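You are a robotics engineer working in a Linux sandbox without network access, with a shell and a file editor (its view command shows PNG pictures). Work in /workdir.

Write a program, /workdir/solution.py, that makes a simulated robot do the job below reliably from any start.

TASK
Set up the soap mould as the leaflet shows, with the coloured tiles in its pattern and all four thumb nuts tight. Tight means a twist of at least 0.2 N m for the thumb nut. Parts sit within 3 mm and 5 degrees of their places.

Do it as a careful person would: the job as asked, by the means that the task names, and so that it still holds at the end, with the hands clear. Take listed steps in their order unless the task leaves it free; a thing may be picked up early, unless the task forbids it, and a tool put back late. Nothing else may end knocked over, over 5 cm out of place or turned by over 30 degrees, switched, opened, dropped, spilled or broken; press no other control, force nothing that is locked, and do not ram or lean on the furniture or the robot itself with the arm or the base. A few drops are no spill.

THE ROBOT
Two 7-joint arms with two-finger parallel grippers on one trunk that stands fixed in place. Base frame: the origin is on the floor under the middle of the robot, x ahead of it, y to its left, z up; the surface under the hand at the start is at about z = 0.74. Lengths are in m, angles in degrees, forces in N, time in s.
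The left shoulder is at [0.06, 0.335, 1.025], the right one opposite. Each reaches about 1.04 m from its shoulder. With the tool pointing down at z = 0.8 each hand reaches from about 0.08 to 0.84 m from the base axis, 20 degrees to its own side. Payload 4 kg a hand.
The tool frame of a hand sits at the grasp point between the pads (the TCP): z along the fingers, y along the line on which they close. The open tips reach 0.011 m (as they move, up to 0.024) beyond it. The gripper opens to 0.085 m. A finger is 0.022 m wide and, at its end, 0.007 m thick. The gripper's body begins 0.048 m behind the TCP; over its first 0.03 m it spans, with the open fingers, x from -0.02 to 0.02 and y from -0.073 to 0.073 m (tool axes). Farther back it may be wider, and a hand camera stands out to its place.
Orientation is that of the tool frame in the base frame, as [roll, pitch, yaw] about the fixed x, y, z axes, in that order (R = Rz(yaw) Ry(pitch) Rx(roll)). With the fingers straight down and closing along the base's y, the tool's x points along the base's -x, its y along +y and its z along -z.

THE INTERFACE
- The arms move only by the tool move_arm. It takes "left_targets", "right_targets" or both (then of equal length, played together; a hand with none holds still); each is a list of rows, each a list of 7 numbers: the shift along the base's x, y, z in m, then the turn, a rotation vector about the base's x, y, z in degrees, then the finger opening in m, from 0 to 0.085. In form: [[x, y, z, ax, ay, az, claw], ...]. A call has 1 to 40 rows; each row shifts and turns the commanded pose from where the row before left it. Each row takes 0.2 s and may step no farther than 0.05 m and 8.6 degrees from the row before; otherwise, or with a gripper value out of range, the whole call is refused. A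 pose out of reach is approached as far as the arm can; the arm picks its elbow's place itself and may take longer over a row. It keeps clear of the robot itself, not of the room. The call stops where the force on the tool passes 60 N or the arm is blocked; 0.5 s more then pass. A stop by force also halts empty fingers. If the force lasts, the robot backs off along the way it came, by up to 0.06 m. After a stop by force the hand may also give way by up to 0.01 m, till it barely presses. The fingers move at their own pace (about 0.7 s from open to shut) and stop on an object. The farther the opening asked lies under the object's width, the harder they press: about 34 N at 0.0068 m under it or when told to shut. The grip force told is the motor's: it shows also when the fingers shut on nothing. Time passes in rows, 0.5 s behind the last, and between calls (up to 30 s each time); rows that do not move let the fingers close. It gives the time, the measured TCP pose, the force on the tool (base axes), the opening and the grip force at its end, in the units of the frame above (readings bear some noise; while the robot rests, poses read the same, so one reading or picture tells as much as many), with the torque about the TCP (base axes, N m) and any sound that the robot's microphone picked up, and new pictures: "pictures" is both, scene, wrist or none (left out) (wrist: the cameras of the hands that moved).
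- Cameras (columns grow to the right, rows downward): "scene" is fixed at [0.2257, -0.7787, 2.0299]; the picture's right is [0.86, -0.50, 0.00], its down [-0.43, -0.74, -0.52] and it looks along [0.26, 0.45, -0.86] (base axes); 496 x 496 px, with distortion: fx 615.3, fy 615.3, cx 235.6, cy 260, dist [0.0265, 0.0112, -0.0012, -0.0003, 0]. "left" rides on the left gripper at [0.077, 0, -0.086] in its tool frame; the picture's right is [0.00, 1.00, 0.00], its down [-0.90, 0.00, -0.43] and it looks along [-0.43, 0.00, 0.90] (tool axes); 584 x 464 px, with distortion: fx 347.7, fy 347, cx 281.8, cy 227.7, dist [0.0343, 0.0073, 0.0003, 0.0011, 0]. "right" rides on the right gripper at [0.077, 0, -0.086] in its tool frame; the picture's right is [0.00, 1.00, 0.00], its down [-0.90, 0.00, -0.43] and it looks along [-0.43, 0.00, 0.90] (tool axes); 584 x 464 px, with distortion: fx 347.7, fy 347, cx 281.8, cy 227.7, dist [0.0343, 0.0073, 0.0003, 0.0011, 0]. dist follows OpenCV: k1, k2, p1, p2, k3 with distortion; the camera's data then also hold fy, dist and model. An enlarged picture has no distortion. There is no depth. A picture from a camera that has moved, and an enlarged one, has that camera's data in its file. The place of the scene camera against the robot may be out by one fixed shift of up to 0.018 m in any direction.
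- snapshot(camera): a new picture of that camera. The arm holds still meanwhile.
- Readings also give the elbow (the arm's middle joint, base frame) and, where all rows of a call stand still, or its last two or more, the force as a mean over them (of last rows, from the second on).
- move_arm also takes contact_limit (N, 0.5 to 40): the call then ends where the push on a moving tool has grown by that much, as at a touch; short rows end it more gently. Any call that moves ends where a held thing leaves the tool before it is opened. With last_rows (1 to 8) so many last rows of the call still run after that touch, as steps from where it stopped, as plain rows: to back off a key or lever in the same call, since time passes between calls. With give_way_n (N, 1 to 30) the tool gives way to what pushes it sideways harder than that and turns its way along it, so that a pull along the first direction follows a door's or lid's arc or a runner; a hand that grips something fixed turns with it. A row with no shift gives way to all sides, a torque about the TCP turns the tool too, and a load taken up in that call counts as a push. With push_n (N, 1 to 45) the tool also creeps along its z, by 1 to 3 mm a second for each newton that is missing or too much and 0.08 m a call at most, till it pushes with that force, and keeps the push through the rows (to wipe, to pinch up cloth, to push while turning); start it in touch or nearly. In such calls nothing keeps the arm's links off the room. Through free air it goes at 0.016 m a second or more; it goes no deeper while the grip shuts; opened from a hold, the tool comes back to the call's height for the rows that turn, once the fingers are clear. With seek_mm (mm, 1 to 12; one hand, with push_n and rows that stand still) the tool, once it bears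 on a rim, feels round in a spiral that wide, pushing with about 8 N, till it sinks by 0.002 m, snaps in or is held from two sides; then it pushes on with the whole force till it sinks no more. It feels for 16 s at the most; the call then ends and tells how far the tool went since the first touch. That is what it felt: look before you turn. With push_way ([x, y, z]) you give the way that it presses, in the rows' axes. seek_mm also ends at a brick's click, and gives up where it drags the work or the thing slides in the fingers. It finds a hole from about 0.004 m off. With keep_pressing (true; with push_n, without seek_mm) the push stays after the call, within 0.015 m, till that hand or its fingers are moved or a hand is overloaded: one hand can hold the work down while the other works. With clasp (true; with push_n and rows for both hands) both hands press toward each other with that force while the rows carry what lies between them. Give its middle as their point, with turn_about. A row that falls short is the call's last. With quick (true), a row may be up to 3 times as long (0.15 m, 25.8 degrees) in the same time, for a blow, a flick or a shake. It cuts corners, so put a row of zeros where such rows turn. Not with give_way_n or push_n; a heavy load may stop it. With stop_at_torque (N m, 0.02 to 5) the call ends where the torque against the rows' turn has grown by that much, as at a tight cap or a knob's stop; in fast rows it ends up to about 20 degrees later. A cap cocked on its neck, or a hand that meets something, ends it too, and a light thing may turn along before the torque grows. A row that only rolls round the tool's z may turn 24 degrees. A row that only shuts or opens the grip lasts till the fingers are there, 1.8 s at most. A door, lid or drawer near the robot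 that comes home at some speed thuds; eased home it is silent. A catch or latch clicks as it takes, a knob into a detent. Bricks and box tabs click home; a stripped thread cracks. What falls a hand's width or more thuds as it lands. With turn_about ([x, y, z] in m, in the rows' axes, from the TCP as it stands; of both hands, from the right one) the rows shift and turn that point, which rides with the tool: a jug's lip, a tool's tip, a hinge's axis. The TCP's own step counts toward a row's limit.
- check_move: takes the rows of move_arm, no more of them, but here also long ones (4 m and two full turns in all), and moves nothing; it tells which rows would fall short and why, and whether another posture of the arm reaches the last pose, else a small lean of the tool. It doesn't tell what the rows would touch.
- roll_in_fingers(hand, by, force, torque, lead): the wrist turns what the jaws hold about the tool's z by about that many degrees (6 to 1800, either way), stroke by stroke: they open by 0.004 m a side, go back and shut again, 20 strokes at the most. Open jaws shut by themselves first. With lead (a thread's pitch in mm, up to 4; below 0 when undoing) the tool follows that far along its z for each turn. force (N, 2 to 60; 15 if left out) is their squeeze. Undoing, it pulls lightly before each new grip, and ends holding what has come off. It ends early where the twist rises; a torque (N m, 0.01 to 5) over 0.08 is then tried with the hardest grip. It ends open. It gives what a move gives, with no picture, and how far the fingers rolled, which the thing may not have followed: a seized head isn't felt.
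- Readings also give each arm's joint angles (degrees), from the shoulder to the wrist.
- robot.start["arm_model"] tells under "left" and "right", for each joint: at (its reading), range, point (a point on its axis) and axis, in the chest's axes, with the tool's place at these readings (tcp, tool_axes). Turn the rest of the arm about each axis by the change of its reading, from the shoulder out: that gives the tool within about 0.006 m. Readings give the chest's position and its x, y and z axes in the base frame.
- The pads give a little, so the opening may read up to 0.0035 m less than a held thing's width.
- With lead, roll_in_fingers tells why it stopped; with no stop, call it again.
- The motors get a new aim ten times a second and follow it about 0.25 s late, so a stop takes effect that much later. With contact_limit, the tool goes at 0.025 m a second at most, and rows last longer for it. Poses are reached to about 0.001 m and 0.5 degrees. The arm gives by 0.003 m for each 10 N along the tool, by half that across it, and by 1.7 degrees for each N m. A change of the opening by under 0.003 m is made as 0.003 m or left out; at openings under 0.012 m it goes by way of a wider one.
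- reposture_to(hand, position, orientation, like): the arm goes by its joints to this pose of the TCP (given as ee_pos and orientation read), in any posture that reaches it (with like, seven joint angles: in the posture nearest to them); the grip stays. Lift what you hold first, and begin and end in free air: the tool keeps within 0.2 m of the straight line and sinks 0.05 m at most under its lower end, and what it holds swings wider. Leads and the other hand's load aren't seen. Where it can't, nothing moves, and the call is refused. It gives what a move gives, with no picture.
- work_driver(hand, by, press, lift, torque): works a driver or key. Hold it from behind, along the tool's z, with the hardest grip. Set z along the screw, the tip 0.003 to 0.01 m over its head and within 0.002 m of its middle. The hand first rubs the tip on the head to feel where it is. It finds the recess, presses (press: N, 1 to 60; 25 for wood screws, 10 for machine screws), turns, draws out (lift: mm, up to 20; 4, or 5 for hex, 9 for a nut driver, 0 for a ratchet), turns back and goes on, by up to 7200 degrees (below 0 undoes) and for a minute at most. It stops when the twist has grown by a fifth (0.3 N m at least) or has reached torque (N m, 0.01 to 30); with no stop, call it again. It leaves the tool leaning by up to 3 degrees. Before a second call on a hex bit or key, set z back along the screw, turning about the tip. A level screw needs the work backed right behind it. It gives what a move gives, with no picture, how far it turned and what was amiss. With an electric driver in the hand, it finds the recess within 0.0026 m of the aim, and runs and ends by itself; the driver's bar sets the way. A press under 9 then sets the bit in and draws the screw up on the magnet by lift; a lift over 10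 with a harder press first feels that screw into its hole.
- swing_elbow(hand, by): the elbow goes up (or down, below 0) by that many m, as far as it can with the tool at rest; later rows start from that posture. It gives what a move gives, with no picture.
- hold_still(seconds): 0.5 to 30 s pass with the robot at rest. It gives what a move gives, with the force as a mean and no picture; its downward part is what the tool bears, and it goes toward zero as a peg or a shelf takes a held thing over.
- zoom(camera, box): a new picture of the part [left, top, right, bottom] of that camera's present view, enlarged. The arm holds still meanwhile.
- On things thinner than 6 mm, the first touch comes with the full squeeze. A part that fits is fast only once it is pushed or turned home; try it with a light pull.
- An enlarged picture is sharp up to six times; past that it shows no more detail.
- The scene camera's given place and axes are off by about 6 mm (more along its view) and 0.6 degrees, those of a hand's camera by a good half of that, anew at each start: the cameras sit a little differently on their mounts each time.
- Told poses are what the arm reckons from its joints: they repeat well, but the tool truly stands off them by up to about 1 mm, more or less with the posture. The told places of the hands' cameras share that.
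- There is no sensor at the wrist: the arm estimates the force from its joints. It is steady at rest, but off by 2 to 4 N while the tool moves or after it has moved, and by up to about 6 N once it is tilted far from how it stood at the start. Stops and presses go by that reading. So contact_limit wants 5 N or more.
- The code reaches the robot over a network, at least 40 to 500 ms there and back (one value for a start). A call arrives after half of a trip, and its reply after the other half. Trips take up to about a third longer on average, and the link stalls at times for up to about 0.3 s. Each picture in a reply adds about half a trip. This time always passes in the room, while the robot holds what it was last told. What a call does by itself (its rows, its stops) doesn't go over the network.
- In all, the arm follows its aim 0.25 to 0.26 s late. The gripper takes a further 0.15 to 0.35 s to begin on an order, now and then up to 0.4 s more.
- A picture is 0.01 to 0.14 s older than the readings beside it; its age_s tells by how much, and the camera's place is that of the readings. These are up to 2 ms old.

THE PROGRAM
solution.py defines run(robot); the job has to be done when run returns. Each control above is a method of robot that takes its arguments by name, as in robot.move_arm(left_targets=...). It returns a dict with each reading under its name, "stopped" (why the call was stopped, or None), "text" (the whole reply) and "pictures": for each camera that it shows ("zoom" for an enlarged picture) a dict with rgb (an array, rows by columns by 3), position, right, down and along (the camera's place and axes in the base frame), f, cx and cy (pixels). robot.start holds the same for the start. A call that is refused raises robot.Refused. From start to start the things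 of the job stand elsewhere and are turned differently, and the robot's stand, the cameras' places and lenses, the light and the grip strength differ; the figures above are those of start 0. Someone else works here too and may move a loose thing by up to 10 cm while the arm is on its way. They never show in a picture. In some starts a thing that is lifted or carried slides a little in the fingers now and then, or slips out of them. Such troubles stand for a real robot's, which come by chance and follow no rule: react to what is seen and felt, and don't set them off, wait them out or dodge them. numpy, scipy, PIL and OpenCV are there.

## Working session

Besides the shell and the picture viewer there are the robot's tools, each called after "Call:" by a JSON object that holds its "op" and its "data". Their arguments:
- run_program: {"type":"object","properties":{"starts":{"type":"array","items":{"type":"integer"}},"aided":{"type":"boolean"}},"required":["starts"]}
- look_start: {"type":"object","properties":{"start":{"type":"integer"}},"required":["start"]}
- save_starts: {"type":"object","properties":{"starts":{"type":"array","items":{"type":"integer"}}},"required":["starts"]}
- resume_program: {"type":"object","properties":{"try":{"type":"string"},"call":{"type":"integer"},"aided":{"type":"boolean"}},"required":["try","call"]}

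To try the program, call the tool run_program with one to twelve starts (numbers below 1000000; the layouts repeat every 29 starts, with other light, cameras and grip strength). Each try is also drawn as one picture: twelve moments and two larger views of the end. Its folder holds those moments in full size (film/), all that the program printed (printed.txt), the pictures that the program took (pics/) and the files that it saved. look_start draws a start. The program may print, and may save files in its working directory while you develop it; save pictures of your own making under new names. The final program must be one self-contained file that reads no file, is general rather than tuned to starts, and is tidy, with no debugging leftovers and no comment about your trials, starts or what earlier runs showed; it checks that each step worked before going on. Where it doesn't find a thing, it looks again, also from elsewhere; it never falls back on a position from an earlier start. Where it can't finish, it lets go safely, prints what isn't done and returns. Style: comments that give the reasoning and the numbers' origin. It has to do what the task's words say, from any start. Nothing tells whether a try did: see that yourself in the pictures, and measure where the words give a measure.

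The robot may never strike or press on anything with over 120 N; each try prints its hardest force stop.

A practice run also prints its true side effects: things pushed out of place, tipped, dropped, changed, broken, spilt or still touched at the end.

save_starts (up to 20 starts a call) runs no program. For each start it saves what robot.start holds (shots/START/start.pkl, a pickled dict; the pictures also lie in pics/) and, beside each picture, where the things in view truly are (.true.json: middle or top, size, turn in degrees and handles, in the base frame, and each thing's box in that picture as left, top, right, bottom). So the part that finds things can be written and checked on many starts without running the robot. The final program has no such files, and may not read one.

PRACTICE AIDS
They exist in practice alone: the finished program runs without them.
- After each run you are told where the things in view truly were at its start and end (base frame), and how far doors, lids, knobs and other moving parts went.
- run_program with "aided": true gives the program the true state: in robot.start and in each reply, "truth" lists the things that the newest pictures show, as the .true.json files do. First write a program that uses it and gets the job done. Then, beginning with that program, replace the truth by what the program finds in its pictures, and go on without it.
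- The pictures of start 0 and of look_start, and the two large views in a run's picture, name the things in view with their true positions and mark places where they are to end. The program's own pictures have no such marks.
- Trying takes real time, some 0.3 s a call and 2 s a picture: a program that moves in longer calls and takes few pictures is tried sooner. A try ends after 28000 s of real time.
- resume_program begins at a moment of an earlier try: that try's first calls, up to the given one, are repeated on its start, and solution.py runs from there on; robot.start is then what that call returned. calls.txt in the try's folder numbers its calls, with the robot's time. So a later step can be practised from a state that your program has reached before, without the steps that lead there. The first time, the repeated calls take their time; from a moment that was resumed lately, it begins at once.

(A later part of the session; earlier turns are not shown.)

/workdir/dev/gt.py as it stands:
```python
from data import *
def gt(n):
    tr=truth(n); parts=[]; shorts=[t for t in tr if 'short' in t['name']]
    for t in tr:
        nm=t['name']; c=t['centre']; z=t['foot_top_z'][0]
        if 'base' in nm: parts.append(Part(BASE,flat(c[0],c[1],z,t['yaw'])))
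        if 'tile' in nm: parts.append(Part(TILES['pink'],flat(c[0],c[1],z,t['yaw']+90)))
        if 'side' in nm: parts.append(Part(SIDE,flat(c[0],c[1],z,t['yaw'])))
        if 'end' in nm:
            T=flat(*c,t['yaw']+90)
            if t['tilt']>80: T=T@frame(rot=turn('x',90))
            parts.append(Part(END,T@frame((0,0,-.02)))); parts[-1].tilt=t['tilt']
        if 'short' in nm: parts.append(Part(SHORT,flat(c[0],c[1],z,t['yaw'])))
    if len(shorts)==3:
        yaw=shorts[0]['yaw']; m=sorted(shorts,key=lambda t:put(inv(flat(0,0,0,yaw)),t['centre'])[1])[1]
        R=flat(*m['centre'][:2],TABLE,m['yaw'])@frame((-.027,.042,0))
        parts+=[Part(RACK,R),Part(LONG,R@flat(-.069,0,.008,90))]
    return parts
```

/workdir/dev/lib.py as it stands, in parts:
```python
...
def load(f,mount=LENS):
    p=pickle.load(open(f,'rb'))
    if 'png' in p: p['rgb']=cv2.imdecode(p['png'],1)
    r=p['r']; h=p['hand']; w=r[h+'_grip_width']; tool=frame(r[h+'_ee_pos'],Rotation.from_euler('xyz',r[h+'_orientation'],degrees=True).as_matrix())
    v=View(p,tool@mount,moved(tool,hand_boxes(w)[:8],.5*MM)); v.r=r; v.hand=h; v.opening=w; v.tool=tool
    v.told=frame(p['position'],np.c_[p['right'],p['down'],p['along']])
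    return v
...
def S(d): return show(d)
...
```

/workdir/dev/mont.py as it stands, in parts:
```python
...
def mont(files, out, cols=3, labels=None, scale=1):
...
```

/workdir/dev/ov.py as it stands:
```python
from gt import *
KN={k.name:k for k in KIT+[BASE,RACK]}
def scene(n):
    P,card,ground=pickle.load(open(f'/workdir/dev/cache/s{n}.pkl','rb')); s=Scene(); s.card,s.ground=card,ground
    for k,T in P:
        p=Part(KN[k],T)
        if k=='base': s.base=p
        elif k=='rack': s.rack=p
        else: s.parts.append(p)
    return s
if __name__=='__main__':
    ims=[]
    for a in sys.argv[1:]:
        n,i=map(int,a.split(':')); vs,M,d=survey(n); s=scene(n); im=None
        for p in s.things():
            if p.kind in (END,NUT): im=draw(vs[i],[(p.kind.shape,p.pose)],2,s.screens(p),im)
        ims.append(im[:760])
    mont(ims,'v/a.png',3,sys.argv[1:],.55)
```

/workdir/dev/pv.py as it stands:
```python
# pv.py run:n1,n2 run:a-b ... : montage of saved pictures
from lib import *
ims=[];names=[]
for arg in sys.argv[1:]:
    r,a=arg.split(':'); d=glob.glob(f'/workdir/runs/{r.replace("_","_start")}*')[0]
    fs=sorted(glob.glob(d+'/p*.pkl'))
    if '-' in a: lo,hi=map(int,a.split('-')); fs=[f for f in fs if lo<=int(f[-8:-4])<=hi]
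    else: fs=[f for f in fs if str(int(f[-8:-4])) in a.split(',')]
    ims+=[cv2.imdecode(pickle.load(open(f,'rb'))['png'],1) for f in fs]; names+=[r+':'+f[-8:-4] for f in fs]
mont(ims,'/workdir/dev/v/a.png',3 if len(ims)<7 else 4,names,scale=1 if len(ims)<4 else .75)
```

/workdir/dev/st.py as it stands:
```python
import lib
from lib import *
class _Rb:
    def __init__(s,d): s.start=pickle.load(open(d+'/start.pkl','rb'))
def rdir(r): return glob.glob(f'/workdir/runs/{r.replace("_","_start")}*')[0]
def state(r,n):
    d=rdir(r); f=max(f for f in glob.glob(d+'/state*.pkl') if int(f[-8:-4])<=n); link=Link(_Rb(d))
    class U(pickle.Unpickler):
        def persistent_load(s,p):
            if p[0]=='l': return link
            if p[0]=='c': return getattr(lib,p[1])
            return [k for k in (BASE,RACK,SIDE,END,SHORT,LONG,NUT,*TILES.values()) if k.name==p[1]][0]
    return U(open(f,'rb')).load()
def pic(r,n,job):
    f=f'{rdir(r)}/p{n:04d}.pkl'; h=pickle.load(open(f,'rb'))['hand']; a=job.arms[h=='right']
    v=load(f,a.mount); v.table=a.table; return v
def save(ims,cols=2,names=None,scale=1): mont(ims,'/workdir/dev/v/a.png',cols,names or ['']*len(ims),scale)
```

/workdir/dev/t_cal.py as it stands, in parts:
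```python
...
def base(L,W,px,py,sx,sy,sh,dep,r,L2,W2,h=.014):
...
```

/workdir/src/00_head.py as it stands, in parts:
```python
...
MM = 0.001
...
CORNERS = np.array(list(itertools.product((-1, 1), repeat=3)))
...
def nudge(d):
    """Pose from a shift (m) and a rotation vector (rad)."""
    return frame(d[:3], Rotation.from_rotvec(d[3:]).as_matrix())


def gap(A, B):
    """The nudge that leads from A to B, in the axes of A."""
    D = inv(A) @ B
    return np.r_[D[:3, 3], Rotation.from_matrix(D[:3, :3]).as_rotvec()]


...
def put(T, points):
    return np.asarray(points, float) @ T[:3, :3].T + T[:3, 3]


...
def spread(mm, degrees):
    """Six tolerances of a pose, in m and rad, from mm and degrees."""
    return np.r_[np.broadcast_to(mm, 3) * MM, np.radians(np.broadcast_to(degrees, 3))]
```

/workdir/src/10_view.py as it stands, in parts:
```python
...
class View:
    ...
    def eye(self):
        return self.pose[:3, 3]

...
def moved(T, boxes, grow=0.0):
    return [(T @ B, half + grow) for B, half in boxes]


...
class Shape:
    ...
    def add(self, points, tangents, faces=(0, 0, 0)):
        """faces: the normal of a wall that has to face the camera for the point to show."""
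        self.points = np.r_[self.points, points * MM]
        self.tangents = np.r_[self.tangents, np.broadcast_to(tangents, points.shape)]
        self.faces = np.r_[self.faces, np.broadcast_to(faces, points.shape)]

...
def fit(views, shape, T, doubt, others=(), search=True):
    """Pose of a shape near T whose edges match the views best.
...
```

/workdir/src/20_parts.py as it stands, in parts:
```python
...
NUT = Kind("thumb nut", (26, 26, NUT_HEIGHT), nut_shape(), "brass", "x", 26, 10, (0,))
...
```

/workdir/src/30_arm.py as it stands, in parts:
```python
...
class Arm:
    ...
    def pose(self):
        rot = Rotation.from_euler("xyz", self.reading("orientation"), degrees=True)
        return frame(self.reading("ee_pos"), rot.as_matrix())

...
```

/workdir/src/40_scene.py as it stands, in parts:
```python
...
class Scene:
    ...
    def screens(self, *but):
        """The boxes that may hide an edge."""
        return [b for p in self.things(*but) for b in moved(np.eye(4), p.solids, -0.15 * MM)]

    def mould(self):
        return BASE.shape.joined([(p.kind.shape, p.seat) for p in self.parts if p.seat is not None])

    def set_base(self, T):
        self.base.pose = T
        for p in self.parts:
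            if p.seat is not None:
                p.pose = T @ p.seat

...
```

View /workdir/dev/v/a.png

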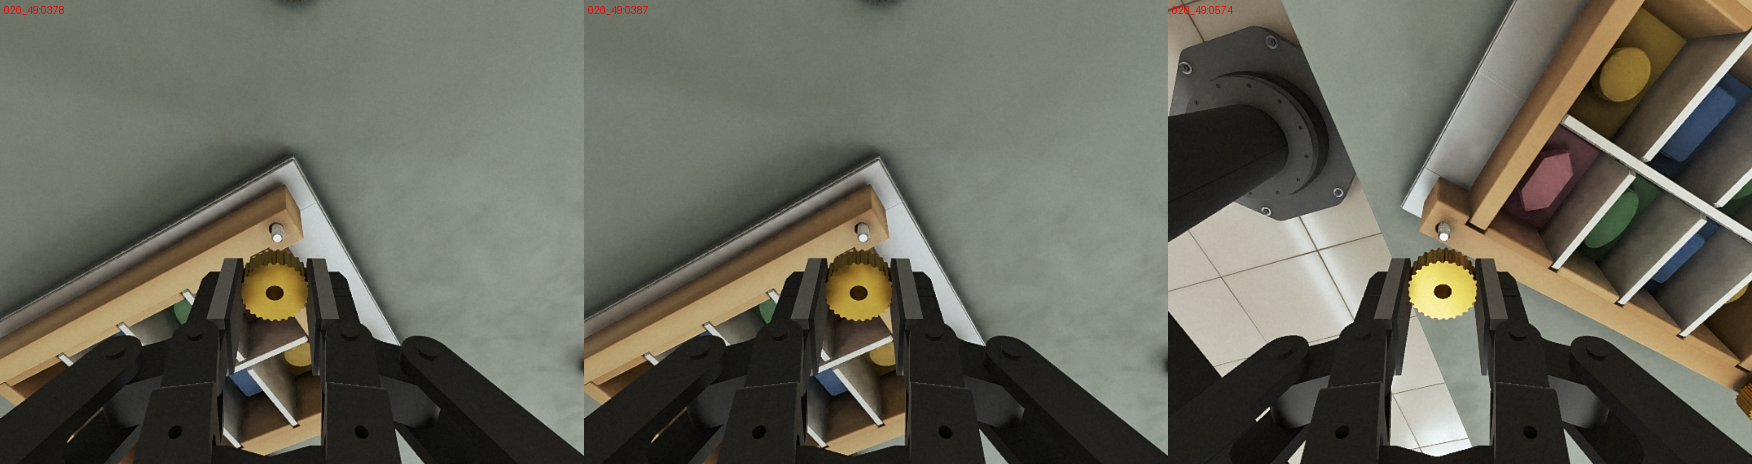

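```bash
cd /workdir; dev/lg 020_49 416 444 125 | grep -v "#"; cat dev/main3.py; ls runs | head -40 | tr '\n' ' '; grep -l "seek_mm\|roll_in" runs/*/calls.log
```

```text
416 t=799.6 {right: 9, stop_at_torque: 0.25} -> [0.7147, -0.1047, 0.8323] [-179.5, 0.3, -131.2] F[-2.6, -2.0, 1.6] w0.0259 g3
417 t=801.3 {right: 1} -> [0.7146, -0.1044, 0.8324] [-179.4, 0.3, -131.3] F[1.7, 1.3, -0.1] w0.0355 g0.0 
418 t=802.1 {right: 1} -> [0.719, -0.0979, 0.826] [-179.9, 0.3, -130.8] F[1.8, 0.0, -0.6] w0.0355 g0.1  {stops so far: 1, the
419 t=808.4 {right: 14} -> [0.7186, -0.1025, 0.8263] [-179.3, 0.3, 153.1] F[-6.1, -5.1, 2.8] w0.0255 g35.7  {stops so far: 1,
420 t=815.2 {right: 14, stop_at_torque: 0.25} -> [0.7186, -0.0991, 0.8253] [179.8, 0.3, -121.3] F[-2.0, -2.7, 0.3] w0.0255 g3
421 t=816.2 {right: 1} -> [0.7197, -0.0972, 0.8252] [179.8, 0.3, -121.2] F[1.3, 0.2, -0.6] w0.0359 g0.1 
422 t=817.0 {right: 1} -> [0.7172, -0.1002, 0.8266] [-179.7, 0.1, -121.2] F[-0.1, 0.9, 0.3] w0.0359 g0.1  {stops so far: 1, t
423 t=823.4 {right: 14} -> [0.7179, -0.1005, 0.8268] [-179.8, 0.4, 158.4] F[2.6, 4.0, -2.8] w0.0255 g35.5  {stops so far: 1, 
424 t=830.1 {right: 14, stop_at_torque: 0.25} -> [0.7177, -0.1005, 0.8263] [-179.8, 0.3, -103.4] F[-0.2, 0.5, -0.6] w0.0252 g
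425 t=831.9 {right: 6} -> [0.7178, -0.1005, 0.8262] [-179.9, 0.3, -127.2] F[-0.1, 1.2, 0.4] w0.0252 g36.1  {stops so far: 1, 
426 t=833.2 {right: 1} -> [0.7178, -0.1005, 0.8263] [-179.9, 0.3, -127.2] F[-0.6, 1.1, 0.3] w0.0363 g0.1 
427 t=834.0 {right: 1} -> [0.7178, -0.1005, 0.8262] [-179.9, 0.3, -127.2] F[-0.6, 1.1, 0.0] w0.0363 g0.0  {stops so far: 1, t
428 t=840.5 {right: 14} -> [0.7173, -0.1005, 0.8263] [180.0, 0.2, 158.2] F[0.4, 1.0, 0.2] w0.0259 g35.8  {stops so far: 1, th
429 t=842.7 {right: 14, stop_at_torque: 0.25} -> [0.7175, -0.1004, 0.8262] [-180.0, 0.1, 114.6] F[1.2, 1.3, -1.0] w0.0259 g36
430 t=844.6 {right: 6} -> [0.7177, -0.1003, 0.8261] [-180.0, 0.1, 90.6] F[0.7, 2.1, -0.6] w0.0259 g35.3  {stops so far: 1, th
431 t=845.8 {right: 1} -> [0.7177, -0.1003, 0.8262] [-180.0, 0.1, 90.7] F[0.5, 2.3, -0.8] w0.0355 g0.0 
432 t=846.6 {right: 1} -> [0.7177, -0.1003, 0.8261] [-180.0, 0.1, 90.7] F[0.5, 2.4, -0.8] w0.0355 g0.0  {stops so far: 1, the
433 t=849.5 {right: 5} -> [0.7176, -0.1007, 0.8264] [-180.0, 0.2, 170.0] F[-1.1, 1.2, -0.8] w0.0255 g35.4  {stops so far: 1, 
434 t=851.5 {right: 15, stop_at_torque: 0.25} -> [0.7176, -0.1007, 0.8262] [179.9, 0.0, 119.7] F[-0.4, 0.5, 0.9] w0.0255 g35.
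435 t=853.3 {right: 6} -> [0.7176, -0.1007, 0.8262] [179.9, 0.0, 95.9] F[-0.5, 2.5, -1.7] w0.0255 g35.8  {stops so far: 1, th
436 t=854.5 {right: 1} -> [0.7177, -0.1007, 0.8262] [179.9, 0.0, 95.9] F[-0.5, 2.5, -1.7] w0.0366 g0.1 
437 t=855.8 {right: 3} -> [0.7176, -0.1011, 0.8859] [179.9, 0.0, 95.9] F[-2.2, 2.0, 0.2] w0.0366 g0.0  {stops so far: 1, the 
438 t=855.8 snapshot {camera: right} -> [0.7176, -0.1011, 0.8859] [179.9, 0.0, 95.9] F[-2.2, 2.0, 0.2] w0.0366 g0.0 
439 t=862.3 {right: 28} -> [0.6297, -0.1886, 0.9878] [-161.0, 6.6, -88.8] F[0.1, 1.5, -0.4] w0.0851 g0.0 
440 t=862.3 snapshot {camera: right} -> [0.6297, -0.1886, 0.9878] [-161.0, 6.6, -88.8] F[0.1, 1.5, -0.4] w0.0851 g0.0 
441 t=866.5 {right: 17} -> [0.6743, -0.1067, 1.0116] [176.2, -19.9, 30.6] F[1.0, 1.9, -0.5] w0.0851 g0.0 
442 t=866.5 snapshot {camera: right} -> [0.6743, -0.1067, 1.0116] [176.2, -19.9, 30.6] F[1.0, 1.9, -0.5] w0.0851 g0.0 
443 t=871.0 {right: 18} -> [0.5832, -0.1033, 0.9814] [164.4, 13.0, 148.1] F[1.6, 1.8, 0.6] w0.0851 g0.0 
444 t=871.0 snapshot {camera: right} -> [0.5832, -0.1033, 0.9814] [164.4, 13.0, 148.1] F[1.6, 1.8, 0.6] w0.0851 g0.0 

def S(d): return np.round(np.asarray(d)*[1e3,1e3,1e3,57.3,57.3,57.3],2)
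def run(robot):
    b=restore(robot,'/workdir/runs/016_start0/state0004.pkl')
    L,arm=b.arms
    yaw=lambda: float(arm.reading('orientation')[2])
    def sweep(deg,n,claw,tq):
        y=yaw(); st=arm.play([[0,0,0,0,0,-deg,claw]]*n,stop_at_torque=tq)
        return (tq,bool(st),round(wrap(y-yaw()),1),round(float(-arm.reading('ft_torque')[2]),2))
    def grip(c): arm.play([[0,0,0,0,0,0,c]])
    for tq in (.08,.12,.16): note('free',sweep(4,10,.038,tq),sweep(-4,10,.038,tq))
    for tq in (.3,.4,.5,.6,.75):
        grip(0); r=sweep(3,12,0,tq); grip(.036); note('tighten',r); arm.play([[0,0,0,0,0,r[2]/3,.036]]*3)
    for tq in (.2,.3,.4,.5):
        grip(0); r=sweep(-2,12,0,tq); grip(.036); note('undo',r); arm.play([[0,0,0,0,0,r[2]/3,.036]]*3)
    for tq in (.2,.3,.4,.5,.6):
        grip(0); r=sweep(3,14,0,tq); grip(.036); note('tighten',r); arm.play([[0,0,0,0,0,r[2]/3,.036]]*3)
003_start0 004_start0 005_start0 006_start0 007_start0 008_start29 008_start30 008_start31 008_start32 008_start33 008_start34 008_start35 008_start36 008_start37 008_start38 008_start39 008_start40 009_start61 009_start65 009_start72 010_start0 011_start0 012_start0 013_start0 014_start0 015_start0 016_start0 017_start0 018_start0 019_start41 019_start42 019_start43 019_start44 019_start45 019_start46 019_start47 019_start48 019_start49 019_start50 019_start51 runs/015_start0/calls.log
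runs/016_start0/calls.log
```

```bash
cd /workdir; grep -h -A1 "roll_in\|seek_mm" runs/015_start0/calls.log runs/016_start0/calls.log | cut -c1-520; grep -h "# tighten\|# undo\|# free" runs/01[78]_start0/calls.log; ls runs/020_start49/state*
```

```text
18 t=397.3 roll_in_fingers {'hand': 'right', 'by': 720, 'force': 15, 'torque': 0.3, 'lead': 1.0} -> [0.4591, -0.0585, 0.8291] [179.2, 0.0, -133.0] F[-0.6, -1.2, -0.4] T[0.09, 0.05, 0.16] w0.0383 g0.1 q7=-141.3  {'left_mean force': [1.29, -0.41, -0.91], 'right_mean force': [-0.74, -1.16, -0.52], 'fingers rolled': 720.0, 'strokes': 5}
   # time_s: 397.3
--
20 t=456.2 roll_in_fingers {'hand': 'right', 'by': 720, 'force': 15, 'torque': 0.3, 'lead': 1.0} -> [0.4595, -0.058, 0.8282] [179.3, 0.6, -133.4] F[-0.1, -0.7, 0.2] T[0.14, 0.08, 0.06] w0.0383 g0.1 q7=-140.2  {'left_mean force': [1.52, -0.38, -0.19], 'right_mean force': [0.02, -0.72, 0.47], 'fingers rolled': 720.0, 'strokes': 5}
   # time_s: 456.2
--
22 t=515.8 roll_in_fingers {'hand': 'right', 'by': 720, 'force': 15, 'torque': 0.3, 'lead': 1.0} -> [0.4595, -0.0579, 0.8279] [179.3, 1.0, -133.9] F[-0.4, -0.7, -1.1] T[0.12, -0.05, 0.01] w0.0383 g0.0 q7=-140.0  {'left_mean force': [1.6, 0.8, -0.26], 'right_mean force': [-0.43, -0.8, -1.05], 'fingers rolled': 720.0, 'strokes': 5}
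   # time_s: 515.8
--
1 t=528.5 roll_in_fingers {'hand': 'right', 'by': 720, 'force': 15, 'torque': 0.3, 'lead': 1.0} -> [0.459, -0.0582, 0.828] [179.4, 0.9, -141.9] F[-0.5, 0.6, 0.8] T[-0.02, 0.04, 0.09] w0.0383 g0.1 q7=-146.9 the twist at the wrist rose to the torque asked for {'left_mean force': [1.53, 0.84, -0.27], 'right_mean force': [-0.66, 0.42, 0.84], 'fingers rolled': 1.0, 'strokes': 2}
   # ['time_s: 528.5', 'fingers rolled: 1.0', 'strokes: 2', 'stopped: the twist at the wrist rose to the torque asked for']
--
3 t=585.4 roll_in_fingers {'hand': 'right', 'by': 720, 'force': 15, 'torque': 0.3, 'lead': 1.0} -> [0.4587, -0.0579, 0.829] [-179.4, 0.0, 4.3] F[0.6, 0.9, 0.4] T[-0.08, 0.21, 0.13] w0.0383 g0.0 q7=-29.4 the twist at the wrist rose to the torque asked for {'left_mean force': [1.19, 0.2, -0.39], 'right_mean force': [0.56, 0.93, 0.56], 'fingers rolled': 212.0, 'strokes': 6}
   # ['time_s: 585.4', 'fingers rolled: 212.0', 'strokes: 6', 'stopped: the twist at the wrist rose to the torque asked for']
   # free fwd [(2.4, -0.03), (0.4, -0.06), (-1.6, -0.2), (-3.6, -0.14)]
   # free back [(-1.6, -0.09), (0.3, -0.08), (2.3, -0.13), (4.3, -0.08)]
   # undo [(5.5, -0.06), (6.2, -0.13), (7.2, -0.08), (8.1, 0.03), (9.0, 0.07), (10.2, 0.07), (14.9, -0.0), (20.2, 0.06), (25.3, 0.11), (30.2, -0.0), (35.5, -0.11), (40.1, -0.09), (45.3, -0.08), (50.2, -0.04), (55.1, -0.04), (60.1, -0.13), (65.2, -0.06), (70.2, -0.16), (75.3, -0.05), (80.4, -0.1)]
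   # free (0.08, False, 39.7, -0.16) (0.08, True, -7.5, -0.08)
   # free (0.12, False, 40.3, -0.01) (0.12, False, -40.1, -0.02)
   # free (0.16, False, 40.1, 0.03) (0.16, False, -40.1, -0.03)
   # tighten (0.3, True, 1.6, -0.06)
   # tighten (0.4, False, 35.7, -0.24)
   # tighten (0.5, False, 35.8, -0.36)
   # tighten (0.6, False, 35.5, -0.26)
   # tighten (0.75, False, 35.5, -0.28)
   # undo (0.2, True, -5.3, -0.16)
   # undo (0.3, True, -8.6, -0.07)
   # undo (0.4, True, -15.2, -0.26)
   # undo (0.5, False, -24.1, 0.15)
   # tighten (0.2, True, 0.7, 0.13)
   # tighten (0.3, True, 26.2, -0.05)
   # tighten (0.4, False, 41.8, -0.23)
   # tighten (0.5, True, 6.7, -0.12)
   # tighten (0.6, False, 42.0, -0.14)
runs/020_start49/state0016.pkl
runs/020_start49/state0037.pkl
runs/020_start49/state0055.pkl
runs/020_start49/state0069.pkl
runs/020_start49/state0086.pkl
runs/020_start49/state0109.pkl
runs/020_start49/state0123.pkl
runs/020_start49/state0147.pkl
runs/020_start49/state0173.pkl
runs/020_start49/state0192.pkl
runs/020_start49/state0209.pkl
runs/020_start49/state0248.pkl
runs/020_start49/state0281.pkl
runs/020_start49/state0301.pkl
runs/020_start49/state0320.pkl
runs/020_start49/state0336.pkl
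runs/020_start49/state0355.pkl
runs/020_start49/state0438.pkl
runs/020_start49/state0496.pkl
runs/020_start49/state0546.pkl
```

```bash
cd /workdir/dev; python - <<'E'
import json,glob,collections
seen=collections.defaultdict(set)
for f in glob.glob('/workdir/shots/*/pics/*.true.json'):
    d=json.load(open(f)); d=d if isinstance(d,list) else d.get('things',d)
    for t in d:
        if not any(k in t['name'] for k in('tile','side','board','divider','nut','base')): seen[t['name']].add((f.split('/')[3],tuple(round(x,2) for x in t['centre']),tuple(t.get('foot_top_z',()))))
for k,v in seen.items(): print(k,sorted(v)[:30])
from ov import *
for n in range(29,53):
    s=scene(n); c=put(s.card[0][0],CORNERS*s.card[0][1]); print(n,c.min(0).round(2),c.max(0).round(2),end=' | ')
ims=[cv2.imread(f'/workdir/shots/{n}/pics/000_scene.png')[...,::-1] for n in (0,3,7,11,17,21,25,28)]
mont(ims,'v/a.png',4,['']*8,.8)
E
```

```text
29 [ 0.86 -0.31  0.71] [1.1  0.12 1.  ] | 30 [ 0.8  -0.23  0.71] [1.01 0.19 1.  ] | 31 [ 0.8  -0.21  0.71] [1.01 0.22 1.  ] | 32 [ 0.81 -0.23  0.71] [1.04 0.2  1.  ] | 33 [ 0.79 -0.2   0.71] [1.   0.23 1.  ] | 34 [ 0.82 -0.17  0.71] [1.04 0.26 1.  ] | 35 [ 0.87 -0.05  0.71] [1.09 0.38 1.  ] | 36 [ 0.76 -0.14  0.71] [1.01 0.31 1.  ] | 37 [ 0.79 -0.18  0.71] [1.03 0.26 1.  ] | 38 [ 0.87 -0.26  0.71] [1.11 0.18 1.  ] | 39 [ 0.77 -0.28  0.71] [0.99 0.15 1.  ] | 40 [ 0.79 -0.21  0.71] [1.07 0.24 1.  ] | 41 [ 0.76 -0.03  0.71] [0.99 0.4  1.  ] | 42 [ 0.95 -0.23  0.71] [1.16 0.2  1.  ] | 43 [ 0.74 -0.38  0.71] [0.98 0.06 1.  ] | 44 [ 0.76 -0.25  0.71] [0.96 0.17 1.  ] | 45 [ 0.84 -0.08  0.71] [1.06 0.35 1.  ] | 46 [ 0.86 -0.16  0.71] [1.08 0.27 1.  ] | 47 [ 0.78 -0.3   0.71] [1.07 0.16 1.  ] | 48 [ 0.86 -0.25  0.71] [1.1  0.19 1.  ] | 49 [ 0.88 -0.14  0.71] [1.1 0.3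 1. ] | 50 [ 0.79 -0.22  0.71] [1.06 0.23 1.  ] | 51 [ 0.84 -0.36  0.71] [1.06 0.07 1.  ] | 52 [ 0.84 -0.11  0.71] [1.05 0.31 1.  ] | 
```

View /workdir/dev/v/a.png

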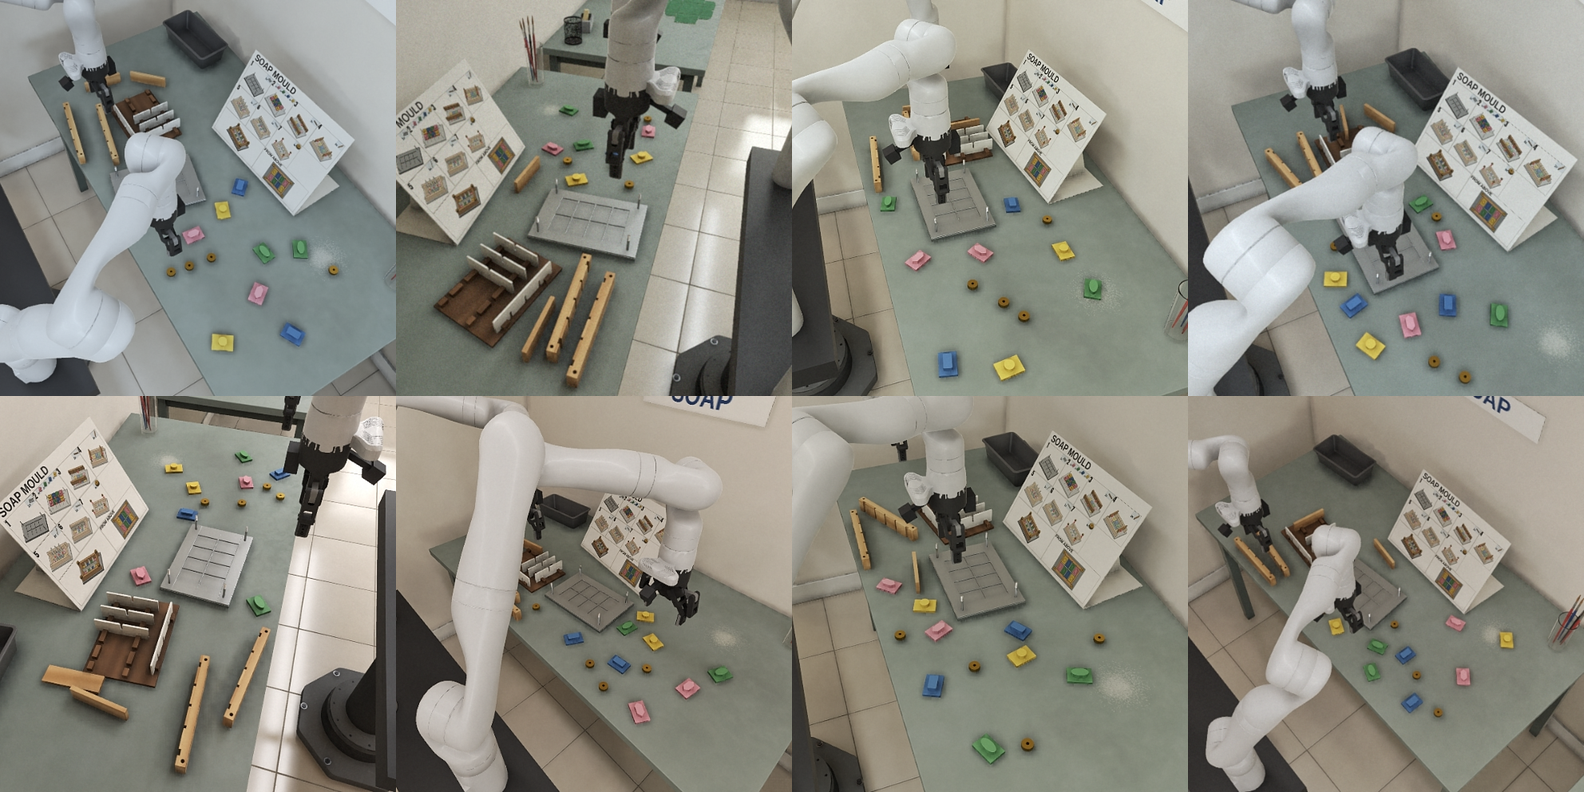

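```bash
cd /workdir; for r in 35 44; do awk '/^[0-9]/{n=$1} /=====|TROUBLE|seated|found|flips|in hand|swept/{print n, $0}' runs/020_start$r/calls.log | grep -B7 -A4 "sit right" | cut -c1-130; echo; done; awk '/^[0-9]/{n=$1} /=====|TROUBLE|seated|found|slid/{print n, $0}' runs/020_start35/calls.log | tail -22 | cut -c1-130
```

```text
126    # swept -2.72 3.29 [-1.7, -0.1, 5.4]
129    # seated green tile [0.54, 0.84, 0.81, 1.7, 0.07, 0.38] 1.0 108
129    # ===== pick blue tile right 36 True 0.02
137    # in hand [0.51, -0.04, -0.61, -0.01, -1.77, -0.08] 0.9767
140    # swept -2.1 2.7 [-1.6, -2.6, 4.9]
143    # seated blue tile [0.08, -0.6, 5.73, -0.93, -0.18, 0.42] 0.9706 102
150    # seated blue tile [-0.74, 0.49, 2.33, -0.99, 0.21, -0.11] 0.9333 465
150    # TROUBLE the blue tile does not sit right
156    #     flips blue tile [1.0, 0.99]
156    #   found blue tile 0.8588 0.9966 [0.76, 0.09, 0.75]
162    #     flips blue tile [0.95]
162    #     flips blue tile [0.95]

107    # swept -2.16 3.05 [-1.6, 1.1, 4.6]
110    # seated pink tile [0.57, 0.82, 1.95, 1.32, -1.04, 0.0] 0.9739 115
110    # ===== pick green tile right 0 True 0.021
118    # in hand [0.68, -0.01, -0.61, -0.0, 0.63, 0.23] 0.9157
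124    # swept -2.15 3.52 [-0.8, 0.4, 4.4]
127    # seated green tile [-2.11, 0.28, 7.33, 0.1, 0.64, 0.09] 0.8879 116
134    # seated green tile [-0.28, -0.59, 4.01, 0.11, 1.46, 0.35] 0.879 405
134    # TROUBLE the green tile does not sit right
140    #     flips green tile [0.98, 1.0]
140    #   found green tile 0.8529 0.9836 [0.6, 0.09, 0.75]
146    #     flips green tile [0.93]
146    #     flips green tile [0.93]
--
164    # seated green tile [2.2, -0.31, 8.26, -0.06, 1.59, 0.02] 0.9099 111
171    # seated green tile [0.51, -2.06, 2.17, -1.13, -0.61, 0.35] 0.9654 405
171    # ===== pick blue tile right 0 True 0.02
180    # in hand [-0.61, 0.03, -0.32, 0.0, -0.35, 0.3] 0.9747
186    # swept -2.19 2.68 [-0.6, 0.8, 3.1]
189    # seated blue tile [1.98, -0.09, 7.33, -0.8, 1.25, 0.13] 0.864 125
196    # seated blue tile [-0.21, -1.12, 2.63, 0.49, -0.1, -0.31] 0.9427 471
196    # TROUBLE the blue tile does not sit right
202    #   found blue tile 0 0 True
215    #     flips blue tile [0.84, 0.9]
215    #   found blue tile 0.8553 0.8424 [0.56, 0.1, 0.76]
222    #     flips blue tile [0.97]

326    # seated short divider [1.57, -0.46, 0.88, 0.24, -1.05, 0.19] 1.0 120
326    # ===== pick short divider left 0 True 0.004
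345    # seated short divider [0.41, -0.84, 0.97, 0.25, 0.68, 0.36] 1.0 116
345    # ===== pick short divider left 0 True 0.004
364    # seated short divider [1.63, -0.54, 1.16, 0.27, -0.97, 0.01] 1.0 124
364    # ===== pick long divider left 0 True 0.004
380    # seated long divider [-1.64, -0.42, 0.88, -0.28, 0.52, 0.05] 1.0 158
380    # ===== pick thumb nut right 0 True 0.026
441    # seated thumb nut [-1.05, -0.51, -1.18, -0.43, -0.57, 0.0] 0.9459 74
447    #   found thumb nut 0 0 True
447    #   found thumb nut 0.7666 0.7895 [0.71, -0.1, 0.79]
447    # ===== pick thumb nut right 0 True 0.026
521    # seated thumb nut [5.05, 0.98, -1.27, -0.65, 1.15, -0.0] 0.6164 73
527    #   found thumb nut 0.5954 0.66 [0.51, -0.15, 0.74]
527    #   found thumb nut 0.8383 0.7571 [0.51, -0.14, 0.75]
527    # TROUBLE no hand can bring the thumb nut to where it is needed
527    # TROUBLE no hand can bring the thumb nut to where it is needed
527    # TROUBLE no hand can bring the thumb nut to where it is needed
527    # TROUBLE no hand can bring the thumb nut to where it is needed
527    # TROUBLE no hand can bring the thumb nut to where it is needed
527    # TROUBLE no hand can bring the thumb nut to where it is needed
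527    # TROUBLE no hand can bring the thumb nut to where it is needed
```

```bash
cd /workdir; dev/lg 020_44 118 127 130; cd dev; python pv.py 020_44:118,127,130,132,134,189,192,194
```

```text
118 t=242.7 snapshot {camera: right} -> [0.6012, 0.0885, 0.8666] [-179.9, 0.0, 66.6] F[-1.4, -0.1, 0.3] w0.0207 g43.5 
   # in hand [0.68, -0.01, -0.61, -0.0, 0.63, 0.23] 0.9157
   # base [0.51, 0.7, -0.96, 0.0, 0.0, 0.02] 0.9373 654
119 t=244.7 {right: 3} -> [0.6013, 0.0884, 0.8053] [-179.9, 0.4, 66.6] F[-2.1, 0.1, 1.1] w0.0207 g43.9  
120 t=246.0 {right: 2} -> [0.6005, 0.0887, 0.8041] [179.7, 1.0, 66.0] F[-1.1, 0.2, 0.7] w0.0207 g44.1  
121 t=247.3 {right: 2} -> [0.6001, 0.0892, 0.8047] [179.9, 0.6, 66.5] F[-1.5, 1.0, 0.6] w0.0207 g43.7  
122 t=248.5 {right: 2} -> [0.6002, 0.0889, 0.8047] [179.9, 0.6, 66.4] F[-1.7, 0.9, 0.7] w0.0207 g44.5  
123 t=252.4 {right: 15, contact_limit: 7} -> [0.6001, 0.0891, 0.7847] [180.0, 0.6, 66.5] F[0.0, 0.6, 2.3] w0.0207 g44.2  
   # land False -1.85 [0.0, 0.6, 2.3]
124 t=256.6 {right: 17} -> [0.6001, 0.0882, 0.7844] [-179.9, 0.6, 66.5] F[-0.8, 0.4, 4.4] w0.0207 g43.2  
   # swept -2.15 3.52 [-0.8, 0.4, 4.4]
125 t=258.4 {right: 1} -> [0.5999, 0.088, 0.7841] [180.0, 0.7, 66.5] F[-0.1, 1.0, 0.5] w0.0316 g0.1 
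126 t=259.8 {right: 3} -> [0.6007, 0.089, 0.8576] [180.0, 0.6, 66.4] F[-1.8, 0.3, 0.4] w0.0316 g0.1  
127 t=259.8 snapshot {camera: right} -> [0.6007, 0.089, 0.8576] [180.0, 0.6, 66.4] F[-1.8, 0.3, 0.4] w0.0316 g0.1 
   # base [-0.38, 0.11, 0.51, 0.0, 0.0, 0.01] 0.9396 845
   # seated green tile [-2.11, 0.28, 7.33, 0.1, 0.64, 0.09] 0.8879 116
```

View /workdir/dev/v/a.png

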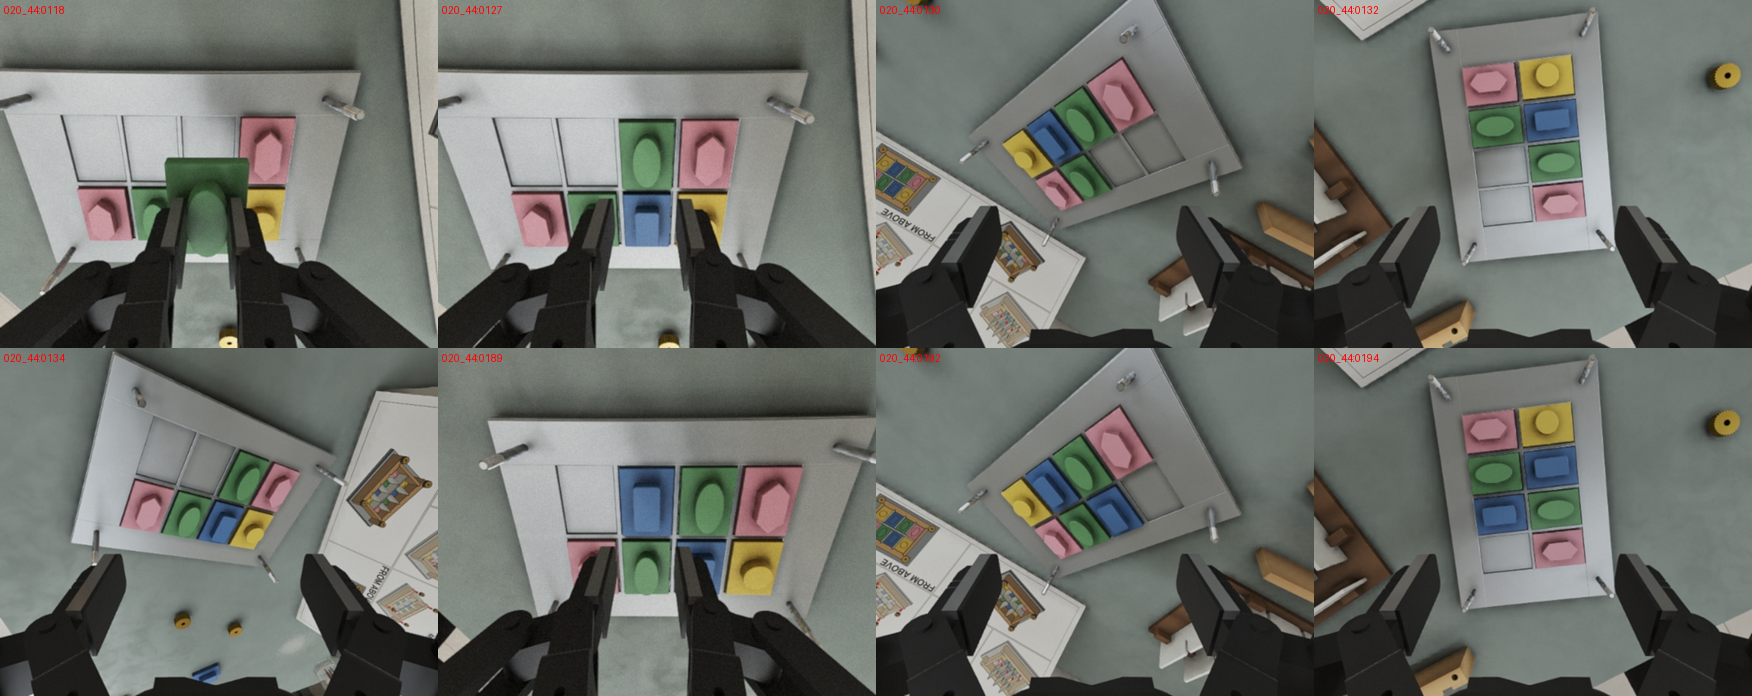

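```bash
cd /workdir/dev; cat > t_seat.py <<'E'
from st import *
import re
rows={}
for r in sys.argv[1:]:
    L=open(rdir(r)+'/calls.log').read().split('\n'); n=0; first=None; jobs=[]
    for l in L:
        if l[:1].isdigit(): n=int(l.split()[0])
        if '===== pick' in l: first=None
        if '# seated' in l and first is None: first=n
        if '# checkpoint' in l and first: jobs.append((first,n))
    for first,n in jobs:
        j=state(r,n); p=[s.part for s in j.slots if s.filled][-1]; v=pic(r,first,j)
        if p.kind is NUT: continue
        seat=p.seat; p.seat=None
        j.set_base(fit([v],j.mould(),j.base.pose,spread((3,3,1),(0,0,1)),moved(np.eye(4),p.bulk,3*MM))[0])
        out=[]
        for d in ((0,0,0,0,0,0),(0,3,0,0,0,0),(3,0,0,0,0,0),(1.5,1.5,-3,0,0,0),(0,0,-5,0,0,0),(0,0,-2,0,4,0)):
            P=j.base.pose@seat@nudge(spread(d[:3],d[3:]))
            T,sh,c=fit([v],p.kind.shape,P,spread(2,2),j.screens(p),search=False)
            g=np.abs(S(gap(P,T))); out.append((sh,g[:3].max(),g[3:].max()))
        rows.setdefault(p.kind.name.split()[-1] if p.kind.tile else p.kind.name,[]).append(out)
for k,v in rows.items():
    v=np.array(v); print(k,len(v))
    print('   true: share min',v[:,0,0].min().round(2),'mm max',np.sort(v[:,0,1])[-3:],'deg',np.sort(v[:,0,2])[-3:])
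    for i in range(1,6): print('   off',i,'caught',((v[:,i,0]<.75)|(v[:,i,1]>2)|(v[:,i,2]>2.5)).mean().round(2),np.median(v[:,i],0).round(2))
E
python t_seat.py 020_29 020_35 020_44 020_49
```

```text
tile 32
   true: share min 0.88 mm max [1.8  1.97 3.35] deg [0.94 1.01 1.5 ]
   off 1 caught 0.81 [0.7  0.92 0.4 ]
   off 2 caught 0.84 [0.74 1.75 0.55]
   off 3 caught 0.75 [0.79 1.83 0.8 ]
   off 4 caught 0.88 [0.93 2.56 0.62]
   off 5 caught 0.56 [0.97 1.67 1.72]
grooved side 4
   true: share min 0.94 mm max [0.84 0.94 1.2 ] deg [0.09 0.19 0.24]
   off 1 caught 1.0 [0.48 0.44 0.24]
   off 2 caught 0.0 [0.85 0.88 0.6 ]
   off 3 caught 0.0 [0.92 1.29 0.85]
   off 4 caught 0.25 [0.87 2.   0.98]
   off 5 caught 0.0 [0.86 0.66 0.99]
end board 4
   true: share min 0.84 mm max [0.54 0.66 1.52] deg [0.35 0.45 0.58]
   off 1 caught 0.5 [0.67 0.66 0.52]
   off 2 caught 0.0 [0.95 0.73 0.45]
   off 3 caught 0.5 [0.96 1.1  0.54]
   off 4 caught 0.25 [0.95 0.82 0.57]
   off 5 caught 0.0 [0.95 0.54 0.45]
short divider 6
   true: share min 0.9 mm max [0.46 0.52 0.83] deg [0.65 0.75 1.08]
   off 1 caught 0.5 [0.76 1.48 1.36]
   off 2 caught 0.0 [0.95 0.89 0.94]
   off 3 caught 0.67 [0.59 1.54 0.63]
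   off 4 caught 0.0 [0.88 0.46 0.49]
   off 5 caught 0.0 [0.97 0.47 0.56]
long divider 2
   true: share min 0.97 mm max [0.7  0.72] deg [0.39 0.76]
   off 1 caught 0.5 [0.59 0.67 0.5 ]
   off 2 caught 0.0 [0.96 0.84 0.6 ]
   off 3 caught 0.0 [0.98 1.92 0.94]
   off 4 caught 0.0 [0.87 0.58 0.2 ]
   off 5 caught 0.0 [0.99 0.48 0.5 ]
```

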